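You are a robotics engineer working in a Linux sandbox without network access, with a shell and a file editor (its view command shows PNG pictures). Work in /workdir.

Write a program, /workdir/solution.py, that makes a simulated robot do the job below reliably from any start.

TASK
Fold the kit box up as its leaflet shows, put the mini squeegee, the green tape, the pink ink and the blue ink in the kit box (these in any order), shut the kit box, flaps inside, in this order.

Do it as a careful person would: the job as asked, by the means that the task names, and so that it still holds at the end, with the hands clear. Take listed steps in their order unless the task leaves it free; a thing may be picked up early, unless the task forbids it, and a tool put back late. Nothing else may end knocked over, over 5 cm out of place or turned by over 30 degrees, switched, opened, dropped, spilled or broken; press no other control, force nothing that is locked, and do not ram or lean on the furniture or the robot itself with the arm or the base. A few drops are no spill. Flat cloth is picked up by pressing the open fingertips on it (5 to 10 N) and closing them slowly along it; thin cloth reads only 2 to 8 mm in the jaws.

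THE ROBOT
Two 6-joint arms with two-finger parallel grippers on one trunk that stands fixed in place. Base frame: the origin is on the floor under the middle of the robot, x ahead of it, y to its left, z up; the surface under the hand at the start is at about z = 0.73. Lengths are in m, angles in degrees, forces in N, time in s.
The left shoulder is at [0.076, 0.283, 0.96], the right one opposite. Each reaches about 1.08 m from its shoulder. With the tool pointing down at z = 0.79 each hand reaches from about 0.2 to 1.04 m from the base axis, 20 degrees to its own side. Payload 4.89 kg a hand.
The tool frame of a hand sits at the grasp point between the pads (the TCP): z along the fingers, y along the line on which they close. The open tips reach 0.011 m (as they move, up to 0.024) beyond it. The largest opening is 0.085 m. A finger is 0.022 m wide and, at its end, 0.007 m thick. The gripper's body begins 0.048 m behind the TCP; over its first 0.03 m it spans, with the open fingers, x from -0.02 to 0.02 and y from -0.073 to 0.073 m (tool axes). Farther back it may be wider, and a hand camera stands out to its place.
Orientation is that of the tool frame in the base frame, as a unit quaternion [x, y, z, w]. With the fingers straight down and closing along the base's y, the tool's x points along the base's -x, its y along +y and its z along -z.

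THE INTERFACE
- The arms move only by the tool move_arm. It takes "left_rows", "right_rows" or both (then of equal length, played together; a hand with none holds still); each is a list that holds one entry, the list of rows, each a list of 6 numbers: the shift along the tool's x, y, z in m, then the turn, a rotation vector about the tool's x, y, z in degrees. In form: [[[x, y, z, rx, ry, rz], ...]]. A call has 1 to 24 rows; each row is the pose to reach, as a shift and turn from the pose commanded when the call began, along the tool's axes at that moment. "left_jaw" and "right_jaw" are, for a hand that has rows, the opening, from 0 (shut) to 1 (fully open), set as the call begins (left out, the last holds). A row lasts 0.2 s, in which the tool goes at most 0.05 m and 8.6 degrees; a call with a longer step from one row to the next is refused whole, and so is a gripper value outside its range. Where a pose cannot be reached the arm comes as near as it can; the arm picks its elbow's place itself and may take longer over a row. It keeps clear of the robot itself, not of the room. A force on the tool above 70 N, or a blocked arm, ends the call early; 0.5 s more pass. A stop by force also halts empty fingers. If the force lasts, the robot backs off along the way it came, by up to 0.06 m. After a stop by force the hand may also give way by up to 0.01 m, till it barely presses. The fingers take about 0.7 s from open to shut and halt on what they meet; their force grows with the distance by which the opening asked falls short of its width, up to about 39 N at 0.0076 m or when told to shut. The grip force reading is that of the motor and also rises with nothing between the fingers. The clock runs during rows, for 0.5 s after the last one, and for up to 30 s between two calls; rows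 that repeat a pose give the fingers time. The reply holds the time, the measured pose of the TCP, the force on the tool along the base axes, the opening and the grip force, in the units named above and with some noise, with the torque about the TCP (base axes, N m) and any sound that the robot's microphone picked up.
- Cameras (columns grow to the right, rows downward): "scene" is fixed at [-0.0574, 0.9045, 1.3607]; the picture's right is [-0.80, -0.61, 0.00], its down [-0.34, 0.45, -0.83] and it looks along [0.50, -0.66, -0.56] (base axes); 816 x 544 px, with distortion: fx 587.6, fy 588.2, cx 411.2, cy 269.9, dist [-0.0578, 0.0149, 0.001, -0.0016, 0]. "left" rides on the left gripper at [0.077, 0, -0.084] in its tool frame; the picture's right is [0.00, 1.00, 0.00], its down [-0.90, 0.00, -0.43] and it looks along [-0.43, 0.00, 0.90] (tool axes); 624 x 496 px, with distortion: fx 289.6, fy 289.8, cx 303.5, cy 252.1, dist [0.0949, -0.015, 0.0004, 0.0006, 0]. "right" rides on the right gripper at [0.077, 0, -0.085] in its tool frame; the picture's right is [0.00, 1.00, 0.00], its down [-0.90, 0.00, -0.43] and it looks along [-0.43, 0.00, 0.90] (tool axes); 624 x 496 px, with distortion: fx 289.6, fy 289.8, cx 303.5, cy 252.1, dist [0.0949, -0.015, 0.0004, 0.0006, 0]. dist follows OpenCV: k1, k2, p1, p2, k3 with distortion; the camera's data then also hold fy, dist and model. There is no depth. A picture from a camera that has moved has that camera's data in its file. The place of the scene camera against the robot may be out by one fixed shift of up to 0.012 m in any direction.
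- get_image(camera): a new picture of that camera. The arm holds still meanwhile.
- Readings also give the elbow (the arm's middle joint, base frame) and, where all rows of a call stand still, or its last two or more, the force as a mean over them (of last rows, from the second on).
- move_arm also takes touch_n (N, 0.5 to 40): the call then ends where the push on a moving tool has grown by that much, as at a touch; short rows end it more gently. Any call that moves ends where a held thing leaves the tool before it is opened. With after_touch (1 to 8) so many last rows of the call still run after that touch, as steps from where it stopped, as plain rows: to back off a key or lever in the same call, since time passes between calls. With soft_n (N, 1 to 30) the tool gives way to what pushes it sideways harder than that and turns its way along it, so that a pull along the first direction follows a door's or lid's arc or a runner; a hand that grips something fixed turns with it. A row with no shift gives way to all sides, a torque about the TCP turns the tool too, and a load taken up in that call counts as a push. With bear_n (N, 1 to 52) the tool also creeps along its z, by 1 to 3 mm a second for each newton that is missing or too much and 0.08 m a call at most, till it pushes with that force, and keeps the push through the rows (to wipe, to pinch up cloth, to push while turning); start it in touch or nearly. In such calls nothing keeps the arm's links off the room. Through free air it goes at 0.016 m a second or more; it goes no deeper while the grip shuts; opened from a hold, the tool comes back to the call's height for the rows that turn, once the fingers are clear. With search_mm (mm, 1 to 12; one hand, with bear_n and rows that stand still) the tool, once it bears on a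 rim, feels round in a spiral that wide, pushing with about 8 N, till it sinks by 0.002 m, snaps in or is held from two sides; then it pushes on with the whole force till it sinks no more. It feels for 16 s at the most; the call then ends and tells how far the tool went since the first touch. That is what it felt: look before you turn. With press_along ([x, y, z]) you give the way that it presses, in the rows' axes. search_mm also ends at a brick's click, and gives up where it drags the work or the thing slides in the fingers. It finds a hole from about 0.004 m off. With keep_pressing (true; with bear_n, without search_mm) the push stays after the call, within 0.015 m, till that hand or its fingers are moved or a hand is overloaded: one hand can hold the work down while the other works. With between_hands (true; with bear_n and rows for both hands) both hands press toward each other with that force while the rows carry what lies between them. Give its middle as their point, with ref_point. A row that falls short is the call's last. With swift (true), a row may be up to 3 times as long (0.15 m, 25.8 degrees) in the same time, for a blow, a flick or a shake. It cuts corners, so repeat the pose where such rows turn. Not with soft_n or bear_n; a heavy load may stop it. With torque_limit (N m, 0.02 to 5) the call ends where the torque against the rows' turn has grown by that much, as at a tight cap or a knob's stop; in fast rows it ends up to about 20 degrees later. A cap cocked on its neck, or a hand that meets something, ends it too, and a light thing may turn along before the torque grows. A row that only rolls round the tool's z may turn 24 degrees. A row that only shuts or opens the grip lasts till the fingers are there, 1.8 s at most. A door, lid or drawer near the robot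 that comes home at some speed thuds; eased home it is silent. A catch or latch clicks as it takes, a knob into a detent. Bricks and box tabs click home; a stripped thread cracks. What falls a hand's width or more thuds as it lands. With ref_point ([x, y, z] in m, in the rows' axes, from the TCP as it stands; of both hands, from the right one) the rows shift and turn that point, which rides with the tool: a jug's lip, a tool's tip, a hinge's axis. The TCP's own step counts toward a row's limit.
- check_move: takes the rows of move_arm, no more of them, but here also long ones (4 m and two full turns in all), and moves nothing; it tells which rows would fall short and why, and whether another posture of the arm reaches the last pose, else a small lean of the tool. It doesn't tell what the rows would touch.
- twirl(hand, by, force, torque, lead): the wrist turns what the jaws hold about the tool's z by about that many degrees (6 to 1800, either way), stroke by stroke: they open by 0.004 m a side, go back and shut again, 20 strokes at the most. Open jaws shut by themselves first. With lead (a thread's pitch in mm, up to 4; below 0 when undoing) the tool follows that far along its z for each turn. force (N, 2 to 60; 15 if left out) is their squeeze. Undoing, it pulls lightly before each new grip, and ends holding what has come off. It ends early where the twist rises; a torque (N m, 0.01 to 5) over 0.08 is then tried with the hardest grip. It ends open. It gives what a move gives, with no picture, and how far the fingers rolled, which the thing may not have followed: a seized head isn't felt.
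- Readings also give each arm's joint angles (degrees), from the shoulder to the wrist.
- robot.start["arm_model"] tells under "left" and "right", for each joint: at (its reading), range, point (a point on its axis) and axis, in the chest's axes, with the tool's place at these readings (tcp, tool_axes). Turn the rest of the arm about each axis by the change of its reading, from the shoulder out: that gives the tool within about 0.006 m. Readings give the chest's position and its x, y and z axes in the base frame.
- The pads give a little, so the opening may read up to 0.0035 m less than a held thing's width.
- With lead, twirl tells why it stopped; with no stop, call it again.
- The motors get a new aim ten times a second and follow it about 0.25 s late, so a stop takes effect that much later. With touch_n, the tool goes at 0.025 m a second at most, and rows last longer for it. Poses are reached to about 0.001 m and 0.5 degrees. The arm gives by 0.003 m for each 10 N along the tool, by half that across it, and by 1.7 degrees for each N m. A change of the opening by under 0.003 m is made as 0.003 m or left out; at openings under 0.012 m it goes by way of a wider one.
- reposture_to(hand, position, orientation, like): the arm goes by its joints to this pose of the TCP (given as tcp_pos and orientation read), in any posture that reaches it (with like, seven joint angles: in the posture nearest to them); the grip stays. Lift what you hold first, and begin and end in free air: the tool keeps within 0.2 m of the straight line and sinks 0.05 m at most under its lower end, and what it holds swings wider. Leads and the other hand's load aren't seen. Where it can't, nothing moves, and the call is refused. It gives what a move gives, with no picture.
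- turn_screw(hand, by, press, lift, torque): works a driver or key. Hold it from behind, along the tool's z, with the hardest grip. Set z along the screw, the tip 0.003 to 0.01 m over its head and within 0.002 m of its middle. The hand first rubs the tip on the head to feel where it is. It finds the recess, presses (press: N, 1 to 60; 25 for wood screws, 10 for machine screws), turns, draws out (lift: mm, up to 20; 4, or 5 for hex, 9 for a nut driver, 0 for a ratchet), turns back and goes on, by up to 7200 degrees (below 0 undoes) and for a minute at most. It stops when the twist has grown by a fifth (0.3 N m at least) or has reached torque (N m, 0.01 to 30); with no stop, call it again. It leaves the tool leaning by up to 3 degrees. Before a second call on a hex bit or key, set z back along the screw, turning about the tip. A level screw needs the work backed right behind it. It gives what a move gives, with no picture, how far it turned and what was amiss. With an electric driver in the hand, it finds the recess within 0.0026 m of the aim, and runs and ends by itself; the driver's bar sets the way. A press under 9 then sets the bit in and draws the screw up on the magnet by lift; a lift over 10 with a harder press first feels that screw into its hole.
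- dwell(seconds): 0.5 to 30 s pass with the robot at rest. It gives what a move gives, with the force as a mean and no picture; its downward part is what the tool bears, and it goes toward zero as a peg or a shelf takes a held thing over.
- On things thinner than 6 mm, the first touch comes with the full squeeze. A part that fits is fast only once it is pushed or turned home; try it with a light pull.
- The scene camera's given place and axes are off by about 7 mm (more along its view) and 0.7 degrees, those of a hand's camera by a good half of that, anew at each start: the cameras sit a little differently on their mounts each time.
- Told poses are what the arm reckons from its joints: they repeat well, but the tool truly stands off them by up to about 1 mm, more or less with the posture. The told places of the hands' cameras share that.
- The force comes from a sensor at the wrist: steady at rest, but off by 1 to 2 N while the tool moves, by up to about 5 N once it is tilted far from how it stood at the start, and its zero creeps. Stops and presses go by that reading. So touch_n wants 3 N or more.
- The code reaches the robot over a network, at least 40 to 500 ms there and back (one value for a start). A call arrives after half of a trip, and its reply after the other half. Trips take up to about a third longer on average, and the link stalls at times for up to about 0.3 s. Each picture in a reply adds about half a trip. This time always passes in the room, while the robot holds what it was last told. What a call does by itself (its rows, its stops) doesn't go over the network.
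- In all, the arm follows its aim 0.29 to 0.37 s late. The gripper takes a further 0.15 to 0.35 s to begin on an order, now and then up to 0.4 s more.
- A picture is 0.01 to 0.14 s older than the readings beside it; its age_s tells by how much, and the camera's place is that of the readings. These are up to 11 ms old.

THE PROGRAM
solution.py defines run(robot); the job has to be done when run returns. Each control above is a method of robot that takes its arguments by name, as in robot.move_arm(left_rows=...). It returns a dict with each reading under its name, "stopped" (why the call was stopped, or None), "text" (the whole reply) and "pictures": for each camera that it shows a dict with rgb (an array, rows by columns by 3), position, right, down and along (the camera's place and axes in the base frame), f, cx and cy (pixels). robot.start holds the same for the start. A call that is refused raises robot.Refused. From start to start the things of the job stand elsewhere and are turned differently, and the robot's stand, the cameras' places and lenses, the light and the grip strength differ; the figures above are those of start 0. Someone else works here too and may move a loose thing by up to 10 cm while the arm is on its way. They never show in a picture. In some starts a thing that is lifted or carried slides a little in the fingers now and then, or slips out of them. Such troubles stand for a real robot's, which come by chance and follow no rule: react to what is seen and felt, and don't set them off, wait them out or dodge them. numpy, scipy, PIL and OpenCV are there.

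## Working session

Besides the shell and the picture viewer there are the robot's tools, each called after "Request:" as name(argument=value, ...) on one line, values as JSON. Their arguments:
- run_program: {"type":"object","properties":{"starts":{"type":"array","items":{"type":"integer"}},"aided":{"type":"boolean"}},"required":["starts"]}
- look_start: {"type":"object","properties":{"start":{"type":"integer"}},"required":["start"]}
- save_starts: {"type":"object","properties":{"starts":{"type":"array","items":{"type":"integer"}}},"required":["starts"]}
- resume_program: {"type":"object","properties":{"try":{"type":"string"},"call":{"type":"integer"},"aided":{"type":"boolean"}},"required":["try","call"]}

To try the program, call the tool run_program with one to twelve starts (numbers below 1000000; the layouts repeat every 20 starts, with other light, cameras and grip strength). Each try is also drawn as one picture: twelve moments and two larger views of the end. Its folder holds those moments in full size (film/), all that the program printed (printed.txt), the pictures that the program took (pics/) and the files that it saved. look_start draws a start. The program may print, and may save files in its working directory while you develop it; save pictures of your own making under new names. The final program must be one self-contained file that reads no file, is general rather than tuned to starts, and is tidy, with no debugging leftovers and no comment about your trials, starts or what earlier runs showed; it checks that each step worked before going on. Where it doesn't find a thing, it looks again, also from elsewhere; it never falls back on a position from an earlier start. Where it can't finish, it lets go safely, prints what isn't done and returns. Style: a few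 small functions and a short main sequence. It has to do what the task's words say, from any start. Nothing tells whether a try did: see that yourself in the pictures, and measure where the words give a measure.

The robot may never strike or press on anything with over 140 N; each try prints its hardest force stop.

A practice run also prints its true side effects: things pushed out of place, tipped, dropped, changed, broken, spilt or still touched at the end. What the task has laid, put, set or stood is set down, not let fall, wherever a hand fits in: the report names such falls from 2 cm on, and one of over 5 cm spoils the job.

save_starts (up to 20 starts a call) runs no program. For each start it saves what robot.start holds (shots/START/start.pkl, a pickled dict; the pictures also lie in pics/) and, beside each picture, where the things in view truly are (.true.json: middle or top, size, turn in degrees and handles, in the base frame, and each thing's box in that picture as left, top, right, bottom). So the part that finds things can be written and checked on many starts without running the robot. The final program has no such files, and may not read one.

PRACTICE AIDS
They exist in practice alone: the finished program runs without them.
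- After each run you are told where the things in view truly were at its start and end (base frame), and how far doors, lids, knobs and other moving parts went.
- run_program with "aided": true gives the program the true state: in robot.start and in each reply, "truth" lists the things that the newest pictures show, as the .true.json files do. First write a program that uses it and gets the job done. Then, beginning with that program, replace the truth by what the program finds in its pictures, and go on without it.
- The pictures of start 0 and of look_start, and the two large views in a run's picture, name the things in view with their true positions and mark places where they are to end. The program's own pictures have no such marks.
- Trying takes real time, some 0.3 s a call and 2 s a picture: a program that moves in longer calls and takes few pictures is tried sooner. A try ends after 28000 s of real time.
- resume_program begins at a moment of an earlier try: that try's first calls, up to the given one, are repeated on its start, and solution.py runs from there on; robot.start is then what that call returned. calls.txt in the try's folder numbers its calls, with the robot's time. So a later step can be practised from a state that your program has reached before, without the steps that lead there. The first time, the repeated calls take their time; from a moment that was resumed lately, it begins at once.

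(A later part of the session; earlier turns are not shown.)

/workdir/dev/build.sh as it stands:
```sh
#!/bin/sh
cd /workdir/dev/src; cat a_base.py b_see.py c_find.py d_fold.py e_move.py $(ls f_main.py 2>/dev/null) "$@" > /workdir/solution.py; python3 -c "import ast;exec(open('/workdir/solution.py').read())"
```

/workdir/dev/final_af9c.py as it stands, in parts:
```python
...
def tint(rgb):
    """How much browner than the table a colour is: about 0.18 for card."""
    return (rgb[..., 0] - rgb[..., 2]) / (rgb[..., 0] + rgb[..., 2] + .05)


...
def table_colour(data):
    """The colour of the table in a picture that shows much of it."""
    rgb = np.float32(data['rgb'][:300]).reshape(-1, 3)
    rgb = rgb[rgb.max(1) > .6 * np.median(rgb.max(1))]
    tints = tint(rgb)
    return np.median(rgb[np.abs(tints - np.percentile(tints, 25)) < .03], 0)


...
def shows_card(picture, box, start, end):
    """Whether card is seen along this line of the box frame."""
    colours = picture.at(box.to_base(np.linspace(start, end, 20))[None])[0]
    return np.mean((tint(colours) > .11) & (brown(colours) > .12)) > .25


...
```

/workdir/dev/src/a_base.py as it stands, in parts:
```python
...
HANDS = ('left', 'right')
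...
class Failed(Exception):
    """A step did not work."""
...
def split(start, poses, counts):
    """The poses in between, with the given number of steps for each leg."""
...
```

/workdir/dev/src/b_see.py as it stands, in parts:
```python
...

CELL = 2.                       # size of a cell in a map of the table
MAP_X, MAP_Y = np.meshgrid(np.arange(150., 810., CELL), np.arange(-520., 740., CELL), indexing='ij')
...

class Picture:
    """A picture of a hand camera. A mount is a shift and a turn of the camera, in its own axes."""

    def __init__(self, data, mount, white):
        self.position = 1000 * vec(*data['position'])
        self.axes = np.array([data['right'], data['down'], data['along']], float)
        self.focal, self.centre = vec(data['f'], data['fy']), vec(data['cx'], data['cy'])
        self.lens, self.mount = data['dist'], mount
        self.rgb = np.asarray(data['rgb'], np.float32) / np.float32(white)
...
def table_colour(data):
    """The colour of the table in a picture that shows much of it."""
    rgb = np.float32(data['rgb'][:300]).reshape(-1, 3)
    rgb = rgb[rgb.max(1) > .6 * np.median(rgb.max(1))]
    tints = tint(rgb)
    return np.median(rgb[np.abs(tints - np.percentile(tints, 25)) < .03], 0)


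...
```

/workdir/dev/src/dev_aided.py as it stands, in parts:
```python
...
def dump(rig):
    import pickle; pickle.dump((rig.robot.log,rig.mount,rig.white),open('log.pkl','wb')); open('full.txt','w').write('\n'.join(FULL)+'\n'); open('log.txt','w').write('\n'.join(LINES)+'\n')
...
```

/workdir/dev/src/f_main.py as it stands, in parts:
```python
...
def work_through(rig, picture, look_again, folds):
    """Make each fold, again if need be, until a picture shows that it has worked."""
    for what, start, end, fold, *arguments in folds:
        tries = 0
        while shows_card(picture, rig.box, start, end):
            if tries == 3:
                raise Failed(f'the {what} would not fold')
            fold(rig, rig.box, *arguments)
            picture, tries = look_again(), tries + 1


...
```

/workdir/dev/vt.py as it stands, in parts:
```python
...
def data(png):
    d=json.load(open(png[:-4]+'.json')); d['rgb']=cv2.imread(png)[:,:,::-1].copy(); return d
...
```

Request:
save_starts(starts=[1160,1161,1162,1163,1164,1165,1166,1167,1168,1169,1170,1171,1172,1173,1174,1175,1176,1177,1178,1179])

```text
shots/1160: start.pkl, pics/000_scene.true.json, pics/000_right.true.json, pics/000_left.true.json
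shots/1161: start.pkl, pics/000_scene.true.json, pics/000_right.true.json, pics/000_left.true.json
shots/1162: start.pkl, pics/000_scene.true.json, pics/000_right.true.json, pics/000_left.true.json
shots/1163: start.pkl, pics/000_scene.true.json, pics/000_right.true.json, pics/000_left.true.json
shots/1164: start.pkl, pics/000_scene.true.json, pics/000_right.true.json, pics/000_left.true.json
shots/1165: start.pkl, pics/000_scene.true.json, pics/000_right.true.json, pics/000_left.true.json
shots/1166: start.pkl, pics/000_scene.true.json, pics/000_right.true.json, pics/000_left.true.json
shots/1167: start.pkl, pics/000_scene.true.json, pics/000_right.true.json, pics/000_left.true.json
shots/1168: start.pkl, pics/000_scene.true.json, pics/000_right.true.json, pics/000_left.true.json
shots/1169: start.pkl, pics/000_scene.true.json, pics/000_right.true.json, pics/000_left.true.json
shots/1170: start.pkl, pics/000_scene.true.json, pics/000_right.true.json, pics/000_left.true.json
shots/1171: start.pkl, pics/000_scene.true.json, pics/000_right.true.json, pics/000_left.true.json
shots/1172: start.pkl, pics/000_scene.true.json, pics/000_right.true.json, pics/000_left.true.json
shots/1173: start.pkl, pics/000_scene.true.json, pics/000_right.true.json, pics/000_left.true.json
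shots/1174: start.pkl, pics/000_scene.true.json, pics/000_right.true.json, pics/000_left.true.json
shots/1175: start.pkl, pics/000_scene.true.json, pics/000_right.true.json, pics/000_left.true.json
shots/1176: start.pkl, pics/000_scene.true.json, pics/000_right.true.json, pics/000_left.true.json
shots/1177: start.pkl, pics/000_scene.true.json, pics/000_right.true.json, pics/000_left.true.json
shots/1178: start.pkl, pics/000_scene.true.json, pics/000_right.true.json, pics/000_left.true.json
shots/1179: start.pkl, pics/000_scene.true.json, pics/000_right.true.json, pics/000_left.true.json
```

Request:
save_starts(starts=[1180,1181,1182,1183,1184,1185,1186,1187,1188,1189,1190,1191,1192,1193,1194,1195,1196,1197,1198,1199])

```text
shots/1180: start.pkl, pics/000_scene.true.json, pics/000_right.true.json, pics/000_left.true.json
shots/1181: start.pkl, pics/000_scene.true.json, pics/000_right.true.json, pics/000_left.true.json
shots/1182: start.pkl, pics/000_scene.true.json, pics/000_right.true.json, pics/000_left.true.json
shots/1183: start.pkl, pics/000_scene.true.json, pics/000_right.true.json, pics/000_left.true.json
shots/1184: start.pkl, pics/000_scene.true.json, pics/000_right.true.json, pics/000_left.true.json
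shots/1185: start.pkl, pics/000_scene.true.json, pics/000_right.true.json, pics/000_left.true.json
shots/1186: start.pkl, pics/000_scene.true.json, pics/000_right.true.json, pics/000_left.true.json
shots/1187: start.pkl, pics/000_scene.true.json, pics/000_right.true.json, pics/000_left.true.json
shots/1188: start.pkl, pics/000_scene.true.json, pics/000_right.true.json, pics/000_left.true.json
shots/1189: start.pkl, pics/000_scene.true.json, pics/000_right.true.json, pics/000_left.true.json
shots/1190: start.pkl, pics/000_scene.true.json, pics/000_right.true.json, pics/000_left.true.json
shots/1191: start.pkl, pics/000_scene.true.json, pics/000_right.true.json, pics/000_left.true.json
shots/1192: start.pkl, pics/000_scene.true.json, pics/000_right.true.json, pics/000_left.true.json
shots/1193: start.pkl, pics/000_scene.true.json, pics/000_right.true.json, pics/000_left.true.json
shots/1194: start.pkl, pics/000_scene.true.json, pics/000_right.true.json, pics/000_left.true.json
shots/1195: start.pkl, pics/000_scene.true.json, pics/000_right.true.json, pics/000_left.true.json
shots/1196: start.pkl, pics/000_scene.true.json, pics/000_right.true.json, pics/000_left.true.json
shots/1197: start.pkl, pics/000_scene.true.json, pics/000_right.true.json, pics/000_left.true.json
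shots/1198: start.pkl, pics/000_scene.true.json, pics/000_right.true.json, pics/000_left.true.json
shots/1199: start.pkl, pics/000_scene.true.json, pics/000_right.true.json, pics/000_left.true.json
```

```bash
cd /workdir; cat > /tmp/expo3.py <<'E'
import cv2,numpy as np,glob,pickle
R=[]
dirs=[(int(d.split('/')[-1]),d) for d in glob.glob('shots/1???')]+[(249,'runs/104_start249'),(240,'runs/104_start240'),(234,'runs/099_start234'),(220,'runs/099_start220')]
for s,d in dirs:
    for cam in ('right','left'):
        im=cv2.imread(f'{d}/pics/000_{cam}.png')[:,:,::-1].astype(np.float32)
        g=cv2.cvtColor(im,cv2.COLOR_RGB2GRAY)
        fing=im[455:490,270:350].reshape(-1,3).mean(0)
        rgb=im[:300].reshape(-1,3); rgb=rgb[(rgb.max(1)<250)&(rgb.max(1)>.6*np.median(rgb.max(1)))]
        t=(rgb[:,0]-rgb[:,2])/(rgb[:,0]+rgb[:,2]); w=np.median(rgb[np.abs(t-np.percentile(t,15))<.03],0)
        noise=np.median(np.abs(g-cv2.GaussianBlur(g,(0,0),1.)))
        sharp=np.percentile(np.abs(cv2.Laplacian(g,cv2.CV_32F)),99.5)/g.mean()
        R.append((s,cam,im.mean(),w[2]/w[0],w[1]/np.sqrt(w[0]*w[2]),noise,sharp))
pickle.dump(R,open('/tmp/expo.pkl','wb'))
for cam in ('right','left'):
    A=[r for r in R if r[1]==cam]
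    for k,name in ((2,'mean'),(3,'b/r'),(4,'green'),(5,'noise'),(6,'sharp')):
        A.sort(key=lambda r:r[k]); f=lambda r:'%d:%.2f(%.0f)'%(r[0],r[k],r[2]) if k>2 else '%d:%.0f(%.2f)'%(r[0],r[2],r[3])
        print(cam,name,'median %.2f'%A[len(A)//2][k],'low',*map(f,A[:4]),'| high',*map(f,A[-7:]))
E
python3 /tmp/expo3.py
```

```text
right mean median 122.12 low 1193:89(0.95) 1155:92(0.82) 1049:94(1.03) 1122:95(0.87) | high 1031:150(0.94) 1066:150(1.07) 1121:151(1.04) 1071:154(0.98) 1158:157(0.95) 1163:160(0.94) 234:166(1.06)
right b/r median 0.97 low 1057:0.77(110) 1140:0.77(114) 240:0.78(117) 1155:0.82(92) | high 1184:1.09(107) 1152:1.10(133) 1139:1.11(111) 1145:1.16(108) 249:1.16(148) 1196:1.16(113) 1197:1.25(147)
right green median 1.01 low 1135:0.97(134) 1036:0.98(136) 1106:0.98(149) 1047:0.98(117) | high 1005:1.04(109) 1120:1.04(135) 1073:1.04(109) 1060:1.04(114) 1107:1.04(113) 1191:1.04(104) 1139:1.05(111)
right noise median 0.77 low 1154:0.39(107) 1169:0.41(127) 1146:0.42(110) 1151:0.42(137) | high 1130:1.34(126) 1031:1.35(150) 1016:1.35(122) 1179:1.36(126) 1023:1.37(113) 1148:1.39(107) 1166:1.39(139)
right sharp median 0.53 low 1104:0.20(106) 1141:0.22(109) 1188:0.23(99) 1066:0.23(150) | high 1165:1.09(119) 1186:1.11(145) 1063:1.11(142) 1098:1.12(118) 1101:1.16(133) 1017:1.17(122) 1145:1.18(108)
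left mean median 135.97 low 1086:95(0.83) 1097:99(0.95) 1081:103(0.95) 1045:104(0.97) | high 234:172(0.95) 1163:173(0.89) 1133:175(1.00) 1025:177(1.07) 249:178(1.38) 220:182(1.10) 1166:186(0.92)
left b/r median 0.97 low 1129:0.78(130) 1108:0.83(125) 1086:0.83(95) 240:0.84(115) | high 1047:1.10(125) 1099:1.10(122) 1162:1.12(134) 1085:1.13(152) 1066:1.14(149) 1190:1.16(161) 249:1.38(178)
left green median 1.01 low 1182:0.98(146) 1025:0.98(177) 1112:0.99(138) 1090:0.99(160) | high 1009:1.04(122) 1191:1.04(105) 1162:1.04(134) 1111:1.04(134) 1081:1.05(103) 1110:1.05(146) 249:1.05(178)
left noise median 0.79 low 1023:0.41(121) 1101:0.42(135) 1038:0.42(127) 1025:0.45(177) | high 1096:1.36(119) 1124:1.37(133) 1129:1.38(130) 1041:1.39(146) 1085:1.44(152) 1021:1.46(159) 1055:1.50(124)
left sharp median 0.61 low 1016:0.19(144) 1106:0.21(161) 1189:0.21(142) 1073:0.22(138) | high 1147:1.28(135) 1011:1.31(141) 1044:1.35(114) 1086:1.36(95) 1194:1.37(127) 1105:1.43(119) 1179:1.48(137)
```

```bash
cd /workdir/dev; cp -r src src_bak6; cat > /tmp/white1.py <<'E'
import sys,glob,json
exec(open('/workdir/dev/vt.py').read())
def new(rgb,pc=25,rows=300):
    rgb=np.float32(rgb[:rows]).reshape(-1,3)
    b=rgb.max(1); rgb=rgb[(b>.6*np.median(b))&(b<250)]
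    t=tint(rgb); return np.median(rgb[np.abs(t-np.percentile(t,pc))<.03],0)
def fingers(rgb):
    m=np.zeros(rgb.shape[:2],bool); m[440:490,70:130]=m[440:490,490:550]=1; m[480:495,260:360]=1
    return np.float32(rgb[m]).mean(0)
E=[]
for d in sorted(glob.glob('/workdir/runs/*_start*')):
    n=int(d.split('/')[-1][:3])
    if n<83 or 91<=n<=98 or 100<=n<=103: continue
    fs=sorted(glob.glob(d+'/pics/*_left.png'))
    if len(fs)<2: continue
    S,L=data(fs[0])['rgb'],data(fs[1])['rgb']
    w=table_colour({'rgb':L})
    e=[tint(x)-tint(w) for x in (new(S),new(S,10),new(S,25,496),new(S,15,496),fingers(S),fingers(L))]
    if w.max()<245: E.append(e)
    else: print(d[-3:],w,np.round(e,3),new(S,15,496))
E=np.array(E); np.set_printoptions(precision=3); print(E.mean(0),E.std(0),E.min(0),E.max(0),sep='\n')
E
python3 /tmp/white1.py
```

```text
t67 [255. 254. 240.] [0.05 0.06 0.06 0.05 0.12 0.07] [230. 212. 194.]
220 [226. 243. 248.] [ 0.    0.   -0.   -0.    0.04  0.01] [182. 195. 200.]
234 [255. 255. 246.] [0.01 0.01 0.01 0.01 0.03 0.01] [221. 222. 209.]
236 [243. 247. 241.] [-0.01 -0.01 -0.   -0.    0.01 -0.  ] [200. 203. 200.]
249 [225. 255. 255.] [-0.1  -0.1  -0.1  -0.1  -0.12 -0.13] [151. 188. 210.]
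[-0.    -0.001  0.001 -0.001  0.032  0.002]
[0.004 0.004 0.005 0.004 0.019 0.014]
[-0.011 -0.011 -0.009 -0.013  0.001 -0.038]
[0.011 0.007 0.013 0.007 0.089 0.027]
```

```bash
cd /workdir/dev; cat > /tmp/white2.py <<'E'
import sys,glob,json
exec(open('/workdir/dev/vt.py').read())
def new(rgb,pc=25,rows=300):
    rgb=np.float32(rgb[:rows]).reshape(-1,3)
    b=rgb.max(1); rgb=rgb[(b>.6*np.median(b))&(b<250)]
    t=tint(rgb); return np.median(rgb[np.abs(t-np.percentile(t,pc))<.03],0)
E=[]
for d in sorted(glob.glob('/workdir/runs/*_start*')):
    n=int(d.split('/')[-1][:3])
    if n<83 or 91<=n<=98 or 100<=n<=103: continue
    fs=sorted(glob.glob(d+'/pics/*_right.png'))
    if len(fs)<20: continue
    S,L=data(fs[0])['rgb'],data(fs[1])['rgb']
    w=table_colour({'rgb':L})
    c=(new(S),new(S,15,496),new(S,25,496),new(L))
    E.append([tint(x)-tint(w) for x in c]+[x.mean()/w.mean() for x in c])
E=np.array(E); np.set_printoptions(precision=3); print(E.mean(0),E.std(0),E.min(0),E.max(0),sep='\n')
# share of neutral pixels in the start pictures
for cam in ('left','right'):
    sh=[]
    for d in glob.glob('/workdir/shots/1???'):
        rgb=np.float32(cv2.imread(f'{d}/pics/000_{cam}.png')[:,:,::-1]).reshape(-1,3); w=new(rgb[:,None],15,10**7)
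        b=rgb.max(1); rgb=rgb[(b>.6*np.median(b))&(b<250)]
        sh.append((np.mean(np.abs(tint(rgb/w))<.04),d[-4:]))
    print(cam,sorted(sh)[:4])
E
python3 /tmp/white2.py; grep -n "white\|table_colour" src/*.py; cat src/dev_aided.py | head -60
```

```text
[ 0.     0.002  0.002 -0.     0.916  0.902  0.905  0.999]
[0.003 0.003 0.004 0.001 0.076 0.074 0.075 0.006]
[-0.008 -0.004 -0.008 -0.003  0.748  0.738  0.74   0.959]
[0.011 0.014 0.013 0.003 1.154 1.116 1.124 1.   ]
left [(np.float64(0.4361636887990188), '1080'), (np.float64(0.44465162267265107), '1143'), (np.float64(0.4488235410523816), '1093'), (np.float64(0.455683449716113), '1049')]
right [(np.float64(0.7611914873387633), '1103'), (np.float64(0.7624660332633121), '1166'), (np.float64(0.7663040528490901), '1160'), (np.float64(0.7696150237527489), '1159')]
src/a_base.py:139:        self.mount, self.white = {hand: np.zeros(6) for hand in HANDS}, {}
src/b_see.py:36:    def __init__(self, data, mount, white):
src/b_see.py:41:        self.rgb = np.asarray(data['rgb'], np.float32) / np.float32(white)
src/b_see.py:77:def table_colour(data):
src/b_see.py:89:    if hand not in rig.white:
src/b_see.py:90:        rig.white[hand] = table_colour(data)
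src/b_see.py:91:    return Picture(data, rig.mount[hand], rig.white[hand])
src/dev_aided.py:47:    import pickle; pickle.dump((rig.robot.log,rig.mount,rig.white),open('log.pkl','wb')); open('full.txt','w').write('\n'.join(FULL)+'\n'); open('log.txt','w').write('\n'.join(LINES)+'\n')


# ================= dev overlay
np.set_printoptions(precision=1,suppress=True,linewidth=200)
SHORT={'left side':'LS','right side':'RS','left front ear':'LFE','right front ear':'RFE','left back ear':'LBE','right back ear':'RBE','front wall':'FW','wall top':'WT','inner wall':'IW','back wall':'BW','lid':'LID','left lid wing':'LW','right lid wing':'RW','lid flap':'FL'}
class Spy:
    def __init__(s,robot): s.r=robot; s.start=robot.start; s.T={}; s.n=0; s.Refused=robot.Refused; s.note(robot.start); s.fmax=0; s.log=[]
    def note(s,r):
        for t in r.get('truth',[]): s.T[t['name']]=t
    def __getattr__(s,name):
        f=getattr(s.r,name)
        def call(**k):
            r=f(**k); s.n+=1; s.note(r)
            if name=='get_image': s.log.append((s.n,k['camera'],dict(s.T)))
            if name=='move_arm':
                s.fmax=max(s.fmax,*[np.linalg.norm(r[h+'_wrist_force']) for h in HANDS if h+'_rows' in k and 'bear_n' not in k],0)
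                ex=[l[:200] for l in r['text'].split('\n') if not l.startswith(('time_s','left_','right_','chest','left joints','right joints','stops so far')) and 'changed by as much' not in l]
                ex=[l.replace('the force on the tool passed its limit at ','').split('(the readings')[0] for l in ex]
                if ex: log('   !',s.n,ex,loud=any('stopped' in l and 'touch' not in l and 'left the tool' not in l or 'thud' in l for l in ex))
            if name in('move_arm','dwell') and RIG:
                import sys; fr_=sys._getframe(1); nm=[]
                while fr_:
                    if fr_.f_code.co_name not in('play','move_both','move','g','<lambda>','travel'): nm.append(f"{fr_.f_code.co_name}")
                    fr_=fr_.f_back
                rig=RIG[0]; old=rig.reading; rig.reading=r; b=rig.box or TABLE
                FULL.append(f"{s.n} {nm[0]} "+' '.join(f"{h[0].upper()}{'*'*(h+'_rows' in k)}{b.to_local(rig.spot(h))} F{rig.force(h).round().astype(int)} w{rig.opening(h):.0f}" for h in HANDS if h+'_rows' in k or np.linalg.norm(rig.force(h))>4).replace('[ ','[').replace('  ',' ').replace('  ',' ')+(' STOP '+r['stopped'][11:60] if r.get('stopped') else ''))
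                rig.reading=old
            return r
        return call
VERBOSE=False; LOUD=False; LINES=[]; FULL=[]; RIG=[]
def log(*a,loud=False):
    LINES.append(' '.join(map(str,a)))
    FULL.append(LINES[-1])
    if loud or LOUD: print(LINES[-1])
def show(rig,tag,only=None,loud=False):
    T=rig.robot.T; k=T.get('kit box')
    an=' '.join(f"{v}{T['kit box '+n]['now']:.0f}" for n,v in SHORT.items() if 'kit box '+n in T and abs(T['kit box '+n]['now'])>1.5 and (only is None or v in only))
    b=rig.box
    log(f"#{rig.robot.n} {tag} F{rig.robot.fmax:.0f}",b and f"[{b.origin[0]:.0f},{b.origin[1]:.0f},{b.yaw:.1f}]",k and b and f"err({b.origin[0]-k['centre'][0]*1000:.1f},{b.origin[1]-k['centre'][1]*1000:.1f})",an,loud=loud); rig.robot.fmax=0
def trace(name,fmt):
    f=globals()[name]
    def g(*a,**k):
        r=f(*a,**k); fmt(r,*a); return r
    globals()[name]=g
def fr(f): return f and f"({f.origin[0]:.0f},{f.origin[1]:.0f},{f.yaw:.0f})"
def dump(rig):
    import pickle; pickle.dump((rig.robot.log,rig.mount,rig.white),open('log.pkl','wb')); open('full.txt','w').write('\n'.join(FULL)+'\n'); open('log.txt','w').write('\n'.join(LINES)+'\n')
def peek(rig,hand,names,cam='scene'):
    rig.robot.get_image(camera=cam); T=rig.robot.T
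    print('  ',rig.box.to_local(rig.spot(hand)),rig.force(hand),' '.join(f"{v}{T['kit box '+n]['now']:.0f}" for n,v in SHORT.items() if v in names and 'kit box '+n in T),np.array(T['kit box']['centre'][:2])*1000)
def watch(rig,hand,names,cam='scene'):
    f=rig.move
    def g(*a,**k):
        r=f(*a,**k); peek(rig,hand,names,cam); return r
    rig.move=g
```

```bash
cd /workdir/dev; python3 - <<'E'
import re
def sub(f,a,b):
    s=open(f).read(); assert s.count(a)==1,(f,a,s.count(a)); open(f,'w').write(s.replace(a,b))
sub('src/b_see.py',"np.asarray(data['rgb'], np.float32) / np.float32(white)","balanced(data['rgb'], white)")
sub('src/b_see.py','''class Picture:''','''def balanced(rgb, white):
    """Colours as a share of the table's. An overexposed channel is made up from the others."""
    red, green, blue = cv2.split(np.float32(rgb) / np.float32(white))
    over_red, over_green, over_blue = np.moveaxis(np.asarray(rgb) >= GLARE, -1, 0)
    np.maximum(blue, red, out=blue, where=over_blue)
    np.maximum(red, blue, out=red, where=over_red)
    np.maximum(green, (red + blue) / 2, out=green, where=over_green)
    np.maximum(red, 2 * green - blue, out=red, where=over_red)
    return cv2.merge([red, green, blue])


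class Picture:''')
sub('src/b_see.py','''CELL = 2. ''','''GLARE = 250                     # from this value on, a colour channel is overexposed
CELL = 2. ''')
sub('src/b_see.py','''    rgb = np.float32(data['rgb'][:300]).reshape(-1, 3)
    rgb = rgb[rgb.max(1) > .6 * np.median(rgb.max(1))]
    tints = tint(rgb)
    return np.median(rgb[np.abs(tints - np.percentile(tints, 25)) < .03], 0)''','''    rgb = np.float32(data['rgb']).reshape(-1, 3)
    light = rgb.max(1)
    rgb = rgb[(light > .6 * np.median(light)) & (light < GLARE)]
    tints = tint(rgb)
    return np.median(rgb[np.abs(tints - np.percentile(tints, 15)) < .03], 0)''')
sub('src/b_see.py','''    if hand not in rig.white:
        rig.white[hand] = table_colour(data)
''','')
sub('src/a_base.py','''        self.mount, self.white = {hand: np.zeros(6) for hand in HANDS}, {}
        self.box, self.laden = None, False''','''        self.mount = {hand: np.zeros(6) for hand in HANDS}
        self.white = {hand: table_colour(robot.start['pictures'][hand]) for hand in HANDS}
        self.box, self.begun, self.laden = None, set(), False''')
sub('src/f_main.py','''    """Make each fold, again if need be, until a picture shows that it has worked."""
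    for what, start, end, fold, *arguments in folds:
        tries = 0
        while shows_card(picture, rig.box, start, end):
            if tries == 3:
                raise Failed(f'the {what} would not fold')
''','''    """Make each fold, and again if need be, until a picture shows that it has worked."""
    for what, start, end, fold, *arguments in folds:
        tries = 0
        while what not in rig.begun or shows_card(picture, rig.box, start, end):
            if tries == 3:
                raise Failed(f'the {what} would not fold')
            rig.begun.add(what)
''')
E
cat > src/dev_log.py <<'E'


# ================= dev overlay: log of what is seen
import pickle
SEEN=[]; COUNT=[0]
def plain(a):
    if isinstance(a,Picture): return ('pic',a.idx,a.cam,a.mount.copy())
    if isinstance(a,Frame): return ('frame',a.origin[0],a.origin[1],a.yaw)
    if isinstance(a,Thing): return ('thing',tuple(a))
    if isinstance(a,list): return ('list',[plain(x) for x in a])
    return ('raw',a)
def logged(name):
    f=globals()[name]
    def g(*a):
        args=[plain(x) for x in a]; r=f(*a)
        SEEN.append((name,args,None if name=='Survey' else plain(r))); return r
    globals()[name]=g
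_look=look
def look(rig,hand,poses):
    p=_look(rig,hand,poses); p.idx=COUNT[0]; p.cam=hand; COUNT[0]+=1; return p
for n in ('match_shape','fit_edges','shows_card','find_thing','Survey'): logged(n)
_run=run
def run(robot):
    try: _run(robot)
    finally: pickle.dump(SEEN,open('seen.pkl','wb'))
E
./build.sh dev_log.py && echo built
```

```text
built
```

Request:
run_program(starts=[249,1197,1163,1166,1066,1155])

```text
start 249: the program ran to its end; ended at 839 s after 413 calls; force stops 0; side effects: none; picture: runs/115_start249/film.png
truly, at the start (base frame, m): kit box middle [0.474, 0.107, 0.731], turned -29.0 degrees; mini squeegee middle [0.585, -0.179, 0.739], turned -146.0 degrees; kit box inside top [0.474, 0.109, 0.733], turned -29.0 degrees; green tape middle [0.414, -0.168, 0.739], turned 115.0 degrees; pink ink middle [0.607, -0.353, 0.744], turned -147.0 degrees; blue ink middle [0.435, -0.333, 0.744], turned 115.0 degrees; box leaflet middle [0.84, 0.039, 0.863], turned -94.0 degrees; kit box right side middle [0.571, 0.055, 0.731], turned to 0.0 degrees (shut 90.0, open 0.0); kit box right back ear middle [0.626, 0.156, 0.731], turned to 0.0 degrees (shut 90.0, open 0.0); letter p block middle [0.495, -0.455, 0.742], turned -78.0 degrees; letter i block middle [0.605, -0.45, 0.742], turned -110.0 degrees; kit box right front ear middle [0.515, -0.049, 0.731], turned to -0.0 degrees (shut 90.0, open 0.0); kit box back wall middle [0.529, 0.209, 0.731], turned to -0.0 degrees (shut 90.0, open 0.0); kit box right lid wing middle [0.672, 0.261, 0.731], turned to 0.0 degrees (shut 90.0, open 0.0); leaf block middle [0.395, -0.56, 0.742], turned -10.0 degrees; kit box front wall middle [0.418, 0.006, 0.731], turned to -0.0 degrees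 (shut 90.0, open 0.0)
truly, at the end (base frame, m): kit box middle [0.398, 0.026, 0.731], turned -1.0 degrees; mini squeegee middle [0.422, 0.001, 0.742], turned -91.0 degrees; kit box inside top [0.398, 0.028, 0.733], turned -1.0 degrees; green tape middle [0.375, 0.073, 0.742], turned 142.0 degrees; kit box lid middle [0.398, 0.033, 0.778], turned to 93.7 degrees (shut 90.0, open 0.0); kit box wall top middle [0.397, -0.062, 0.78], turned to 86.9 degrees (shut 90.0, open 0.0); kit box left lid wing middle [0.317, 0.031, 0.759], turned to 93.3 degrees (shut 90.0, open 0.0); kit box back wall middle [0.399, 0.119, 0.756], turned to 87.5 degrees (shut 90.0, open 0.0); kit box left side middle [0.312, 0.027, 0.756], turned to 90.5 degrees (shut 90.0, open 0.0); kit box right lid wing middle [0.48, 0.03, 0.759], turned to 90.2 degrees (shut 90.0, open 0.0); kit box left back ear middle [0.339, 0.115, 0.755], turned to 90.3 degrees (shut 90.0, open 0.0); kit box lid flap middle [0.397, -0.054, 0.756], turned to 85.4 degrees (shut 90.0, open 0.0); kit box right back ear middle [0.458, 0.114, 0.756], turned to 90.1 degrees (shut 90.0, open 0.0); kit box right side middle [0.484, 0.025, 0.756], turned to 89.6 degrees (shut 90.0, open 0.0); kit box inner wall middle [0.397, -0.059, 0.756], turned to 92.8 degrees (shut 90.0, open 0.0); kit box front wall middle [0.397, -0.066, 0.756], turned to 89.4 degrees (shut 90.0, open 0.0)
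truly, parts that move: kit box right side turns from 90 (shut) to 0 (open) degrees: 0 at the start, 0 to 141.2 on the way, 89.6 at the end; kit box right back ear turns from 90 (shut) to 0 (open) degrees: 0 at the start, -13.8 to 163.2 on the way, 90.1 at the end; kit box right front ear turns from 90 (shut) to 0 (open) degrees: -0 at the start, -13.8 to 157.4 on the way, 89.6 at the end; kit box back wall turns from 90 (shut) to 0 (open) degrees: -0 at the start, -1.9 to 87.5 on the way, 87.5 at the end; kit box right lid wing turns from 90 (shut) to 0 (open) degrees: 0 at the start, 0 to 160.2 on the way, 90.2 at the end; kit box front wall turns from 90 (shut) to 0 (open) degrees: -0 at the start, -0.1 to 90.9 on the way, 89.4 at the end; kit box left lid wing turns from 90 (shut) to 0 (open) degrees: 0 at the start, 0 to 159.4 on the way, 93.3 at the end; kit box lid flap turns from 90 (shut) to 0 (open) degrees: 0 at the start, 0 to 108.9 on the way, 85.4 at the end
The kit box is folded, packed and shut.

start 1197: the program ran to its end; ended at 774 s after 368 calls; force stops 0; side effects: none; picture: runs/115_start1197/film.png
truly, at the start (base frame, m): kit box middle [0.396, 0.226, 0.731], turned 6.0 degrees; mini squeegee middle [0.502, -0.05, 0.739], turned 83.0 degrees; kit box inside top [0.396, 0.227, 0.733], turned 6.0 degrees; green tape middle [0.429, -0.248, 0.739], turned -126.0 degrees; pink ink middle [0.359, -0.149, 0.744], turned -160.0 degrees; blue ink middle [0.338, -0.252, 0.744], turned 141.0 degrees; box leaflet middle [0.704, 0.163, 0.863], turned -98.0 degrees; letter i block middle [0.505, -0.35, 0.742], turned -110.0 degrees; letter p block middle [0.395, -0.355, 0.742], turned -78.0 degrees; kit box right front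 ear middle [0.519, 0.122, 0.731], turned to -0.0 degrees (shut 90.0, open 0.0); kit box right side middle [0.506, 0.238, 0.731], turned to 0.0 degrees (shut 90.0, open 0.0); kit box right back ear middle [0.493, 0.353, 0.731], turned to 0.0 degrees (shut 90.0, open 0.0); leaf block middle [0.295, -0.46, 0.742], turned -10.0 degrees; kit box front wall middle [0.409, 0.111, 0.731], turned to -0.0 degrees (shut 90.0, open 0.0); kit box wall top middle [0.412, 0.083, 0.731], turned to -0.0 degrees (shut 90.0, open 0.0); kit box inner wall middle [0.415, 0.057, 0.731], turned to 0.0 degrees (shut 90.0, open 0.0)
truly, at the end (base frame, m): kit box middle [0.398, 0.026, 0.731], turned -1.0 degrees; mini squeegee middle [0.422, 0.003, 0.742], turned 89.0 degrees; kit box inside top [0.398, 0.028, 0.733], turned -1.0 degrees; pink ink middle [0.438, 0.074, 0.747], turned -131.0 degrees; kit box lid middle [0.398, 0.033, 0.777], turned to 94.3 degrees (shut 90.0, open 0.0); kit box wall top middle [0.396, -0.062, 0.78], turned to 84.6 degrees (shut 90.0, open 0.0); kit box left lid wing middle [0.317, 0.032, 0.758], turned to 93.7 degrees (shut 90.0, open 0.0); kit box back wall middle [0.399, 0.119, 0.756], turned to 87.5 degrees (shut 90.0, open 0.0); kit box left side middle [0.312, 0.028, 0.756], turned to 91.0 degrees (shut 90.0, open 0.0); kit box right lid wing middle [0.48, 0.03, 0.758], turned to 90.3 degrees (shut 90.0, open 0.0); kit box left back ear middle [0.34, 0.115, 0.755], turned to 89.8 degrees (shut 90.0, open 0.0); kit box right side middle [0.484, 0.025, 0.756], turned to 90.4 degrees (shut 90.0, open 0.0); kit box right back ear middle [0.458, 0.114, 0.755], turned to 90.1 degrees (shut 90.0, open 0.0); kit box inner wall middle [0.397, -0.059, 0.756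], turned to 95.1 degrees (shut 90.0, open 0.0); kit box lid flap middle [0.397, -0.054, 0.754], turned to 84.8 degrees (shut 90.0, open 0.0); kit box front wall middle [0.396, -0.065, 0.756], turned to 89.5 degrees (shut 90.0, open 0.0)
truly, parts that move: kit box right front ear turns from 90 (shut) to 0 (open) degrees: -0 at the start, -14.5 to 159.1 on the way, 89.6 at the end; kit box right side turns from 90 (shut) to 0 (open) degrees: 0 at the start, 0 to 141.5 on the way, 90.4 at the end; kit box right back ear turns from 90 (shut) to 0 (open) degrees: 0 at the start, -14.5 to 163 on the way, 90.1 at the end; kit box front wall turns from 90 (shut) to 0 (open) degrees: -0 at the start, -0.1 to 91.3 on the way, 89.5 at the end; kit box wall top turns from 90 (shut) to 0 (open) degrees: -0 at the start, -0 to 90.3 on the way, 84.6 at the end; kit box inner wall turns from 90 (shut) to 0 (open) degrees: 0 at the start, 0 to 148.2 on the way, 95.1 at the end; kit box right lid wing turns from 90 (shut) to 0 (open) degrees: 0 at the start, 0 to 159.7 on the way, 90.3 at the end; kit box lid flap turns from 90 (shut) to 0 (open) degrees: 0 at the start, 0 to 110.4 on the way, 84.8 at the end
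The kit box is folded, packed and shut.

start 1163: the program ran to its end; ended at 811 s after 407 calls; force stops 0; side effects: none; picture: runs/115_start1163/film.png
truly, at the start (base frame, m): kit box middle [0.437, 0.188, 0.731], turned -19.0 degrees; mini squeegee middle [0.564, -0.047, 0.739], turned 64.0 degrees; kit box inside top [0.437, 0.19, 0.733], turned -19.0 degrees; green tape middle [0.438, -0.178, 0.739], turned 157.0 degrees; pink ink middle [0.269, -0.033, 0.744], turned 142.0 degrees; blue ink middle [0.276, -0.203, 0.744], turned -75.0 degrees; letter i block middle [0.505, -0.35, 0.742], turned -110.0 degrees; kit box right front ear middle [0.503, 0.041, 0.731], turned to -0.0 degrees (shut 90.0, open 0.0); box leaflet middle [0.745, 0.13, 0.863], turned -87.0 degrees; kit box right side middle [0.541, 0.152, 0.731], turned to 0.0 degrees (shut 90.0, open 0.0); kit box right back ear middle [0.579, 0.261, 0.731], turned to 0.0 degrees (shut 90.0, open 0.0); kit box back wall middle [0.474, 0.298, 0.731], turned to -0.0 degrees (shut 90.0, open 0.0); kit box front wall middle [0.399, 0.079, 0.731], turned to -0.0 degrees (shut 90.0, open 0.0); kit box inner wall middle [0.381, 0.027, 0.731], turned to 0.0 degrees (shut 90.0, open 0.0); kit box wall top middle [0.39, 0.053, 0.731], turned to -0.0 degrees (shut 90.0, open 0.0); kit box left side middle [0.332, 0.224, 0.731], turned to 0.0 degrees (shut 90.0, open 0.0)
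truly, at the end (base frame, m): kit box middle [0.398, 0.027, 0.731], turned 0.0 degrees; mini squeegee middle [0.422, 0.003, 0.742], turned 90.0 degrees; kit box inside top [0.398, 0.028, 0.733], turned 0.0 degrees; green tape middle [0.375, 0.073, 0.742], turned -173.0 degrees; pink ink middle [0.438, 0.074, 0.747], turned 172.0 degrees; blue ink middle [0.358, 0.0, 0.747], turned -45.0 degrees; kit box lid middle [0.398, 0.034, 0.776], turned to 94.6 degrees (shut 90.0, open 0.0); kit box wall top middle [0.397, -0.062, 0.78], turned to 84.6 degrees (shut 90.0, open 0.0); kit box left lid wing middle [0.317, 0.031, 0.757], turned to 92.2 degrees (shut 90.0, open 0.0); kit box back wall middle [0.398, 0.119, 0.756], turned to 87.5 degrees (shut 90.0, open 0.0); kit box left side middle [0.312, 0.027, 0.756], turned to 90.9 degrees (shut 90.0, open 0.0); kit box left back ear middle [0.339, 0.115, 0.755], turned to 89.5 degrees (shut 90.0, open 0.0); kit box right lid wing middle [0.48, 0.031, 0.757], turned to 90.2 degrees (shut 90.0, open 0.0); kit box right side middle [0.484, 0.026, 0.756], turned to 89.7 degrees (shut 90.0, open 0.0); kit box right back ear middle [0.458, 0.115, 0.756], turned to 89.4 degrees (shut 90.0, open 0.0); kit box inner wall middle [0.398, -0.058, 0.757], turned to 94.9 degrees (shut 90.0, open 0.0)
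truly, parts that move: kit box right front ear turns from 90 (shut) to 0 (open) degrees: -0 at the start, -13.7 to 157.4 on the way, 89.6 at the end; kit box right side turns from 90 (shut) to 0 (open) degrees: 0 at the start, 0 to 141.1 on the way, 89.7 at the end; kit box right back ear turns from 90 (shut) to 0 (open) degrees: 0 at the start, -13.7 to 161.6 on the way, 89.4 at the end; kit box back wall turns from 90 (shut) to 0 (open) degrees: -0 at the start, -1.9 to 87.5 on the way, 87.5 at the end; kit box front wall turns from 90 (shut) to 0 (open) degrees: -0 at the start, -0.1 to 91.3 on the way, 89.4 at the end; kit box inner wall turns from 90 (shut) to 0 (open) degrees: 0 at the start, 0 to 146.6 on the way, 94.9 at the end; kit box wall top turns from 90 (shut) to 0 (open) degrees: -0 at the start, -0 to 90.8 on the way, 84.6 at the end; kit box left side turns from 90 (shut) to 0 (open) degrees: 0 at the start, 0 to 140 on the way, 90.9 at the end
The kit box is folded, packed and shut.

start 1166: the program ran to its end; ended at 848 s after 423 calls; force stops 0; side effects: none; picture: runs/115_start1166/film.png
truly, at the start (base frame, m): kit box middle [0.483, 0.152, 0.731], turned -12.0 degrees; mini squeegee middle [0.351, -0.18, 0.739], turned 89.0 degrees; kit box inside top [0.483, 0.153, 0.733], turned -12.0 degrees; green tape middle [0.308, -0.063, 0.739], turned -10.0 degrees; pink ink middle [0.57, -0.193, 0.744], turned -43.0 degrees; blue ink middle [0.384, -0.081, 0.744], turned -11.0 degrees; kit box right side middle [0.591, 0.129, 0.731], turned to 0.0 degrees (shut 90.0, open 0.0); kit box back wall middle [0.507, 0.265, 0.731], turned to -0.0 degrees (shut 90.0, open 0.0); kit box right back ear middle [0.615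, 0.242, 0.731], turned to 0.0 degrees (shut 90.0, open 0.0); kit box front wall middle [0.459, 0.038, 0.731], turned to -0.0 degrees (shut 90.0, open 0.0); kit box left side middle [0.375, 0.174, 0.731], turned to 0.0 degrees (shut 90.0, open 0.0); kit box right front ear middle [0.567, 0.014, 0.731], turned to -0.0 degrees (shut 90.0, open 0.0); letter i block middle [0.555, -0.35, 0.742], turned -110.0 degrees; letter p block middle [0.445, -0.355, 0.742], turned -78.0 degrees; kit box left back ear middle [0.398, 0.287, 0.731], turned to 0.0 degrees (shut 90.0, open 0.0); kit box wall top middle [0.453, 0.011, 0.731], turned to -0.0 degrees (shut 90.0, open 0.0)
truly, at the end (base frame, m): kit box middle [0.398, 0.026, 0.731], turned 0.0 degrees; mini squeegee middle [0.422, 0.003, 0.742], turned 90.0 degrees; kit box inside top [0.398, 0.028, 0.733], turned 0.0 degrees; green tape middle [0.374, 0.074, 0.742], turned 22.0 degrees; pink ink middle [0.439, 0.074, 0.747], turned -13.0 degrees; blue ink middle [0.358, -0.001, 0.747], turned 5.0 degrees; kit box lid middle [0.398, 0.033, 0.776], turned to 94.5 degrees (shut 90.0, open 0.0); kit box wall top middle [0.397, -0.063, 0.78], turned to 86.3 degrees (shut 90.0, open 0.0); kit box left lid wing middle [0.317, 0.031, 0.758], turned to 93.7 degrees (shut 90.0, open 0.0); kit box back wall middle [0.398, 0.119, 0.756], turned to 87.6 degrees (shut 90.0, open 0.0); kit box left side middle [0.312, 0.026, 0.756], turned to 91.2 degrees (shut 90.0, open 0.0); kit box left back ear middle [0.339, 0.114, 0.755], turned to 90.9 degrees (shut 90.0, open 0.0); kit box right lid wing middle [0.48, 0.03, 0.757], turned to 90.6 degrees (shut 90.0, open 0.0); kit box right side middle [0.484, 0.026, 0.756], turned to 90.9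 degrees (shut 90.0, open 0.0); kit box right back ear middle [0.457, 0.114, 0.755], turned to 90.6 degrees (shut 90.0, open 0.0); kit box inner wall middle [0.398, -0.059, 0.756], turned to 93.4 degrees (shut 90.0, open 0.0)
truly, parts that move: kit box right side turns from 90 (shut) to 0 (open) degrees: 0 at the start, 0 to 141.1 on the way, 90.9 at the end; kit box back wall turns from 90 (shut) to 0 (open) degrees: -0 at the start, -2.2 to 87.6 on the way, 87.6 at the end; kit box right back ear turns from 90 (shut) to 0 (open) degrees: 0 at the start, -13.7 to 163.3 on the way, 90.6 at the end; kit box front wall turns from 90 (shut) to 0 (open) degrees: -0 at the start, -0.1 to 91.4 on the way, 89.4 at the end; kit box left side turns from 90 (shut) to 0 (open) degrees: 0 at the start, 0 to 142.1 on the way, 91.2 at the end; kit box right front ear turns from 90 (shut) to 0 (open) degrees: -0 at the start, -13.7 to 158.3 on the way, 89.6 at the end; kit box left back ear turns from 90 (shut) to 0 (open) degrees: 0 at the start, -16.6 to 161.6 on the way, 90.9 at the end; kit box wall top turns from 90 (shut) to 0 (open) degrees: -0 at the start, -0 to 92.2 on the way, 86.3 at the end
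The kit box is folded, packed and shut.

start 1066: the program ran to its end; ended at 813 s after 402 calls; force stops 0; side effects: none; picture: runs/115_start1066/film.png
truly, at the start (base frame, m): kit box middle [0.483, 0.152, 0.731], turned -12.0 degrees; mini squeegee middle [0.351, -0.18, 0.739], turned 89.0 degrees; kit box inside top [0.483, 0.153, 0.733], turned -12.0 degrees; green tape middle [0.308, -0.063, 0.739], turned -10.0 degrees; pink ink middle [0.57, -0.193, 0.744], turned -43.0 degrees; blue ink middle [0.384, -0.081, 0.744], turned -11.0 degrees; letter i block middle [0.555, -0.35, 0.742], turned -110.0 degrees; kit box right side middle [0.591, 0.129, 0.731], turned to 0.0 degrees (shut 90.0, open 0.0); letter p block middle [0.445, -0.355, 0.742], turned -78.0 degrees; kit box right back ear middle [0.615, 0.242, 0.731], turned to 0.0 degrees (shut 90.0, open 0.0); kit box right front ear middle [0.567, 0.014, 0.731], turned to -0.0 degrees (shut 90.0, open 0.0); kit box back wall middle [0.507, 0.265, 0.731], turned to -0.0 degrees (shut 90.0, open 0.0); kit box front wall middle [0.459, 0.038, 0.731], turned to -0.0 degrees (shut 90.0, open 0.0); box leaflet middle [0.806, 0.105, 0.863], turned -93.0 degrees; kit box wall top middle [0.453, 0.011, 0.731], turned to -0.0 degrees (shut 90.0, open 0.0); kit box left side middle [0.375, 0.174, 0.731], turned to 0.0 degrees (shut 90.0, open 0.0)
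truly, at the end (base frame, m): kit box middle [0.397, 0.027, 0.731], turned 0.0 degrees; mini squeegee middle [0.421, 0.005, 0.742], turned 89.0 degrees; kit box inside top [0.397, 0.029, 0.733], turned 0.0 degrees; green tape middle [0.374, 0.074, 0.742], turned 18.0 degrees; pink ink middle [0.438, 0.073, 0.747], turned 31.0 degrees; blue ink middle [0.357, 0.002, 0.747], turned 19.0 degrees; kit box lid middle [0.398, 0.034, 0.776], turned to 94.5 degrees (shut 90.0, open 0.0); kit box wall top middle [0.397, -0.061, 0.78], turned to 86.6 degrees (shut 90.0, open 0.0); kit box left lid wing middle [0.317, 0.032, 0.758], turned to 93.8 degrees (shut 90.0, open 0.0); kit box back wall middle [0.398, 0.12, 0.756], turned to 87.6 degrees (shut 90.0, open 0.0); kit box left side middle [0.311, 0.028, 0.756], turned to 90.3 degrees (shut 90.0, open 0.0); kit box left back ear middle [0.339, 0.116, 0.755], turned to 90.3 degrees (shut 90.0, open 0.0); kit box right lid wing middle [0.479, 0.031, 0.757], turned to 90.2 degrees (shut 90.0, open 0.0); kit box right side middle [0.484, 0.027, 0.756], turned to 89.7 degrees (shut 90.0, open 0.0); kit box right back ear middle [0.458, 0.115, 0.756], turned to 90.2 degrees (shut 90.0, open 0.0); kit box inner wall middle [0.397, -0.058, 0.756], turned to 93.2 degrees (shut 90.0, open 0.0)
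truly, parts that move: kit box right side turns from 90 (shut) to 0 (open) degrees: 0 at the start, 0 to 141.6 on the way, 89.7 at the end; kit box right back ear turns from 90 (shut) to 0 (open) degrees: 0 at the start, -14.7 to 162.3 on the way, 90.2 at the end; kit box right front ear turns from 90 (shut) to 0 (open) degrees: -0 at the start, -14.8 to 159.2 on the way, 89.6 at the end; kit box back wall turns from 90 (shut) to 0 (open) degrees: -0 at the start, -2.2 to 87.6 on the way, 87.6 at the end; kit box front wall turns from 90 (shut) to 0 (open) degrees: -0 at the start, -0.1 to 91.3 on the way, 89.4 at the end; kit box wall top turns from 90 (shut) to 0 (open) degrees: -0 at the start, -0.1 to 93.1 on the way, 86.6 at the end; kit box left side turns from 90 (shut) to 0 (open) degrees: 0 at the start, 0 to 141.5 on the way, 90.3 at the end; kit box lid flap turns from 90 (shut) to 0 (open) degrees: 0 at the start, 0 to 109.3 on the way, 84.4 at the end
The kit box is folded, packed and shut.

start 1155: the program ran to its end; ended at 831 s after 369 calls; force stops 0; side effects: none; picture: runs/115_start1155/film.png
truly, at the start (base frame, m): kit box middle [0.347, 0.116, 0.731], turned -17.0 degrees; mini squeegee middle [0.638, -0.138, 0.739], turned 57.0 degrees; kit box inside top [0.348, 0.118, 0.733], turned -17.0 degrees; green tape middle [0.457, -0.135, 0.739], turned 153.0 degrees; pink ink middle [0.393, -0.233, 0.744], turned 84.0 degrees; box leaflet middle [0.675, 0.162, 0.863], turned -86.0 degrees; kit box right back ear middle [0.486, 0.195, 0.731], turned to 0.0 degrees (shut 90.0, open 0.0); letter i block middle [0.505, -0.45, 0.742], turned -110.0 degrees; kit box right lid wing middle [0.509, 0.307, 0.731], turned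 to 0.0 degrees (shut 90.0, open 0.0); kit box right side middle [0.453, 0.085, 0.731], turned to 0.0 degrees (shut 90.0, open 0.0); kit box back wall middle [0.38, 0.227, 0.731], turned to -0.0 degrees (shut 90.0, open 0.0); kit box lid middle [0.411, 0.333, 0.731], turned to 0.0 degrees (shut 90.0, open 0.0); kit box right front ear middle [0.42, -0.028, 0.731], turned to -0.0 degrees (shut 90.0, open 0.0); kit box lid flap middle [0.442, 0.435, 0.731], turned to 0.0 degrees (shut 90.0, open 0.0); kit box left lid wing middle [0.316, 0.365, 0.731], turned to 0.0 degrees (shut 90.0, open 0.0); kit box left back ear middle [0.274, 0.258, 0.731], turned to 0.0 degrees (shut 90.0, open 0.0)
truly, at the end (base frame, m): kit box middle [0.398, 0.026, 0.731], turned -1.0 degrees; mini squeegee middle [0.422, 0.0, 0.742], turned 89.0 degrees; kit box inside top [0.398, 0.028, 0.733], turned -1.0 degrees; green tape middle [0.375, 0.074, 0.742], turned -177.0 degrees; pink ink middle [0.439, 0.073, 0.747], turned 114.0 degrees; blue ink middle [0.357, 0.0, 0.747], turned -124.0 degrees; kit box lid middle [0.398, 0.033, 0.777], turned to 94.1 degrees (shut 90.0, open 0.0); kit box wall top middle [0.397, -0.062, 0.78], turned to 85.3 degrees (shut 90.0, open 0.0); kit box left lid wing middle [0.317, 0.031, 0.758], turned to 93.5 degrees (shut 90.0, open 0.0); kit box back wall middle [0.399, 0.119, 0.756], turned to 87.5 degrees (shut 90.0, open 0.0); kit box left side middle [0.312, 0.027, 0.756], turned to 91.2 degrees (shut 90.0, open 0.0); kit box right lid wing middle [0.48, 0.03, 0.758], turned to 90.3 degrees (shut 90.0, open 0.0); kit box left back ear middle [0.34, 0.115, 0.755], turned to 89.5 degrees (shut 90.0, open 0.0); kit box right side middle [0.484, 0.025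, 0.756], turned to 91.1 degrees (shut 90.0, open 0.0); kit box right back ear middle [0.458, 0.114, 0.755], turned to 89.5 degrees (shut 90.0, open 0.0); kit box lid flap middle [0.398, -0.054, 0.755], turned to 85.2 degrees (shut 90.0, open 0.0)
truly, parts that move: kit box right back ear turns from 90 (shut) to 0 (open) degrees: 0 at the start, -16.1 to 164 on the way, 89.5 at the end; kit box right lid wing turns from 90 (shut) to 0 (open) degrees: 0 at the start, 0 to 161.6 on the way, 90.3 at the end; kit box right side turns from 90 (shut) to 0 (open) degrees: 0 at the start, 0 to 141.9 on the way, 91.1 at the end; kit box back wall turns from 90 (shut) to 0 (open) degrees: -0 at the start, -1.8 to 87.5 on the way, 87.5 at the end; kit box lid turns from 90 (shut) to 0 (open) degrees: 0 at the start, -1.4 to 94.2 on the way, 94.1 at the end; kit box right front ear turns from 90 (shut) to 0 (open) degrees: -0 at the start, -16.1 to 156.9 on the way, 89.6 at the end; kit box lid flap turns from 90 (shut) to 0 (open) degrees: 0 at the start, 0 to 103.8 on the way, 85.2 at the end; kit box left lid wing turns from 90 (shut) to 0 (open) degrees: 0 at the start, 0 to 159.9 on the way, 93.5 at the end
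The kit box is folded, packed and shut.
```

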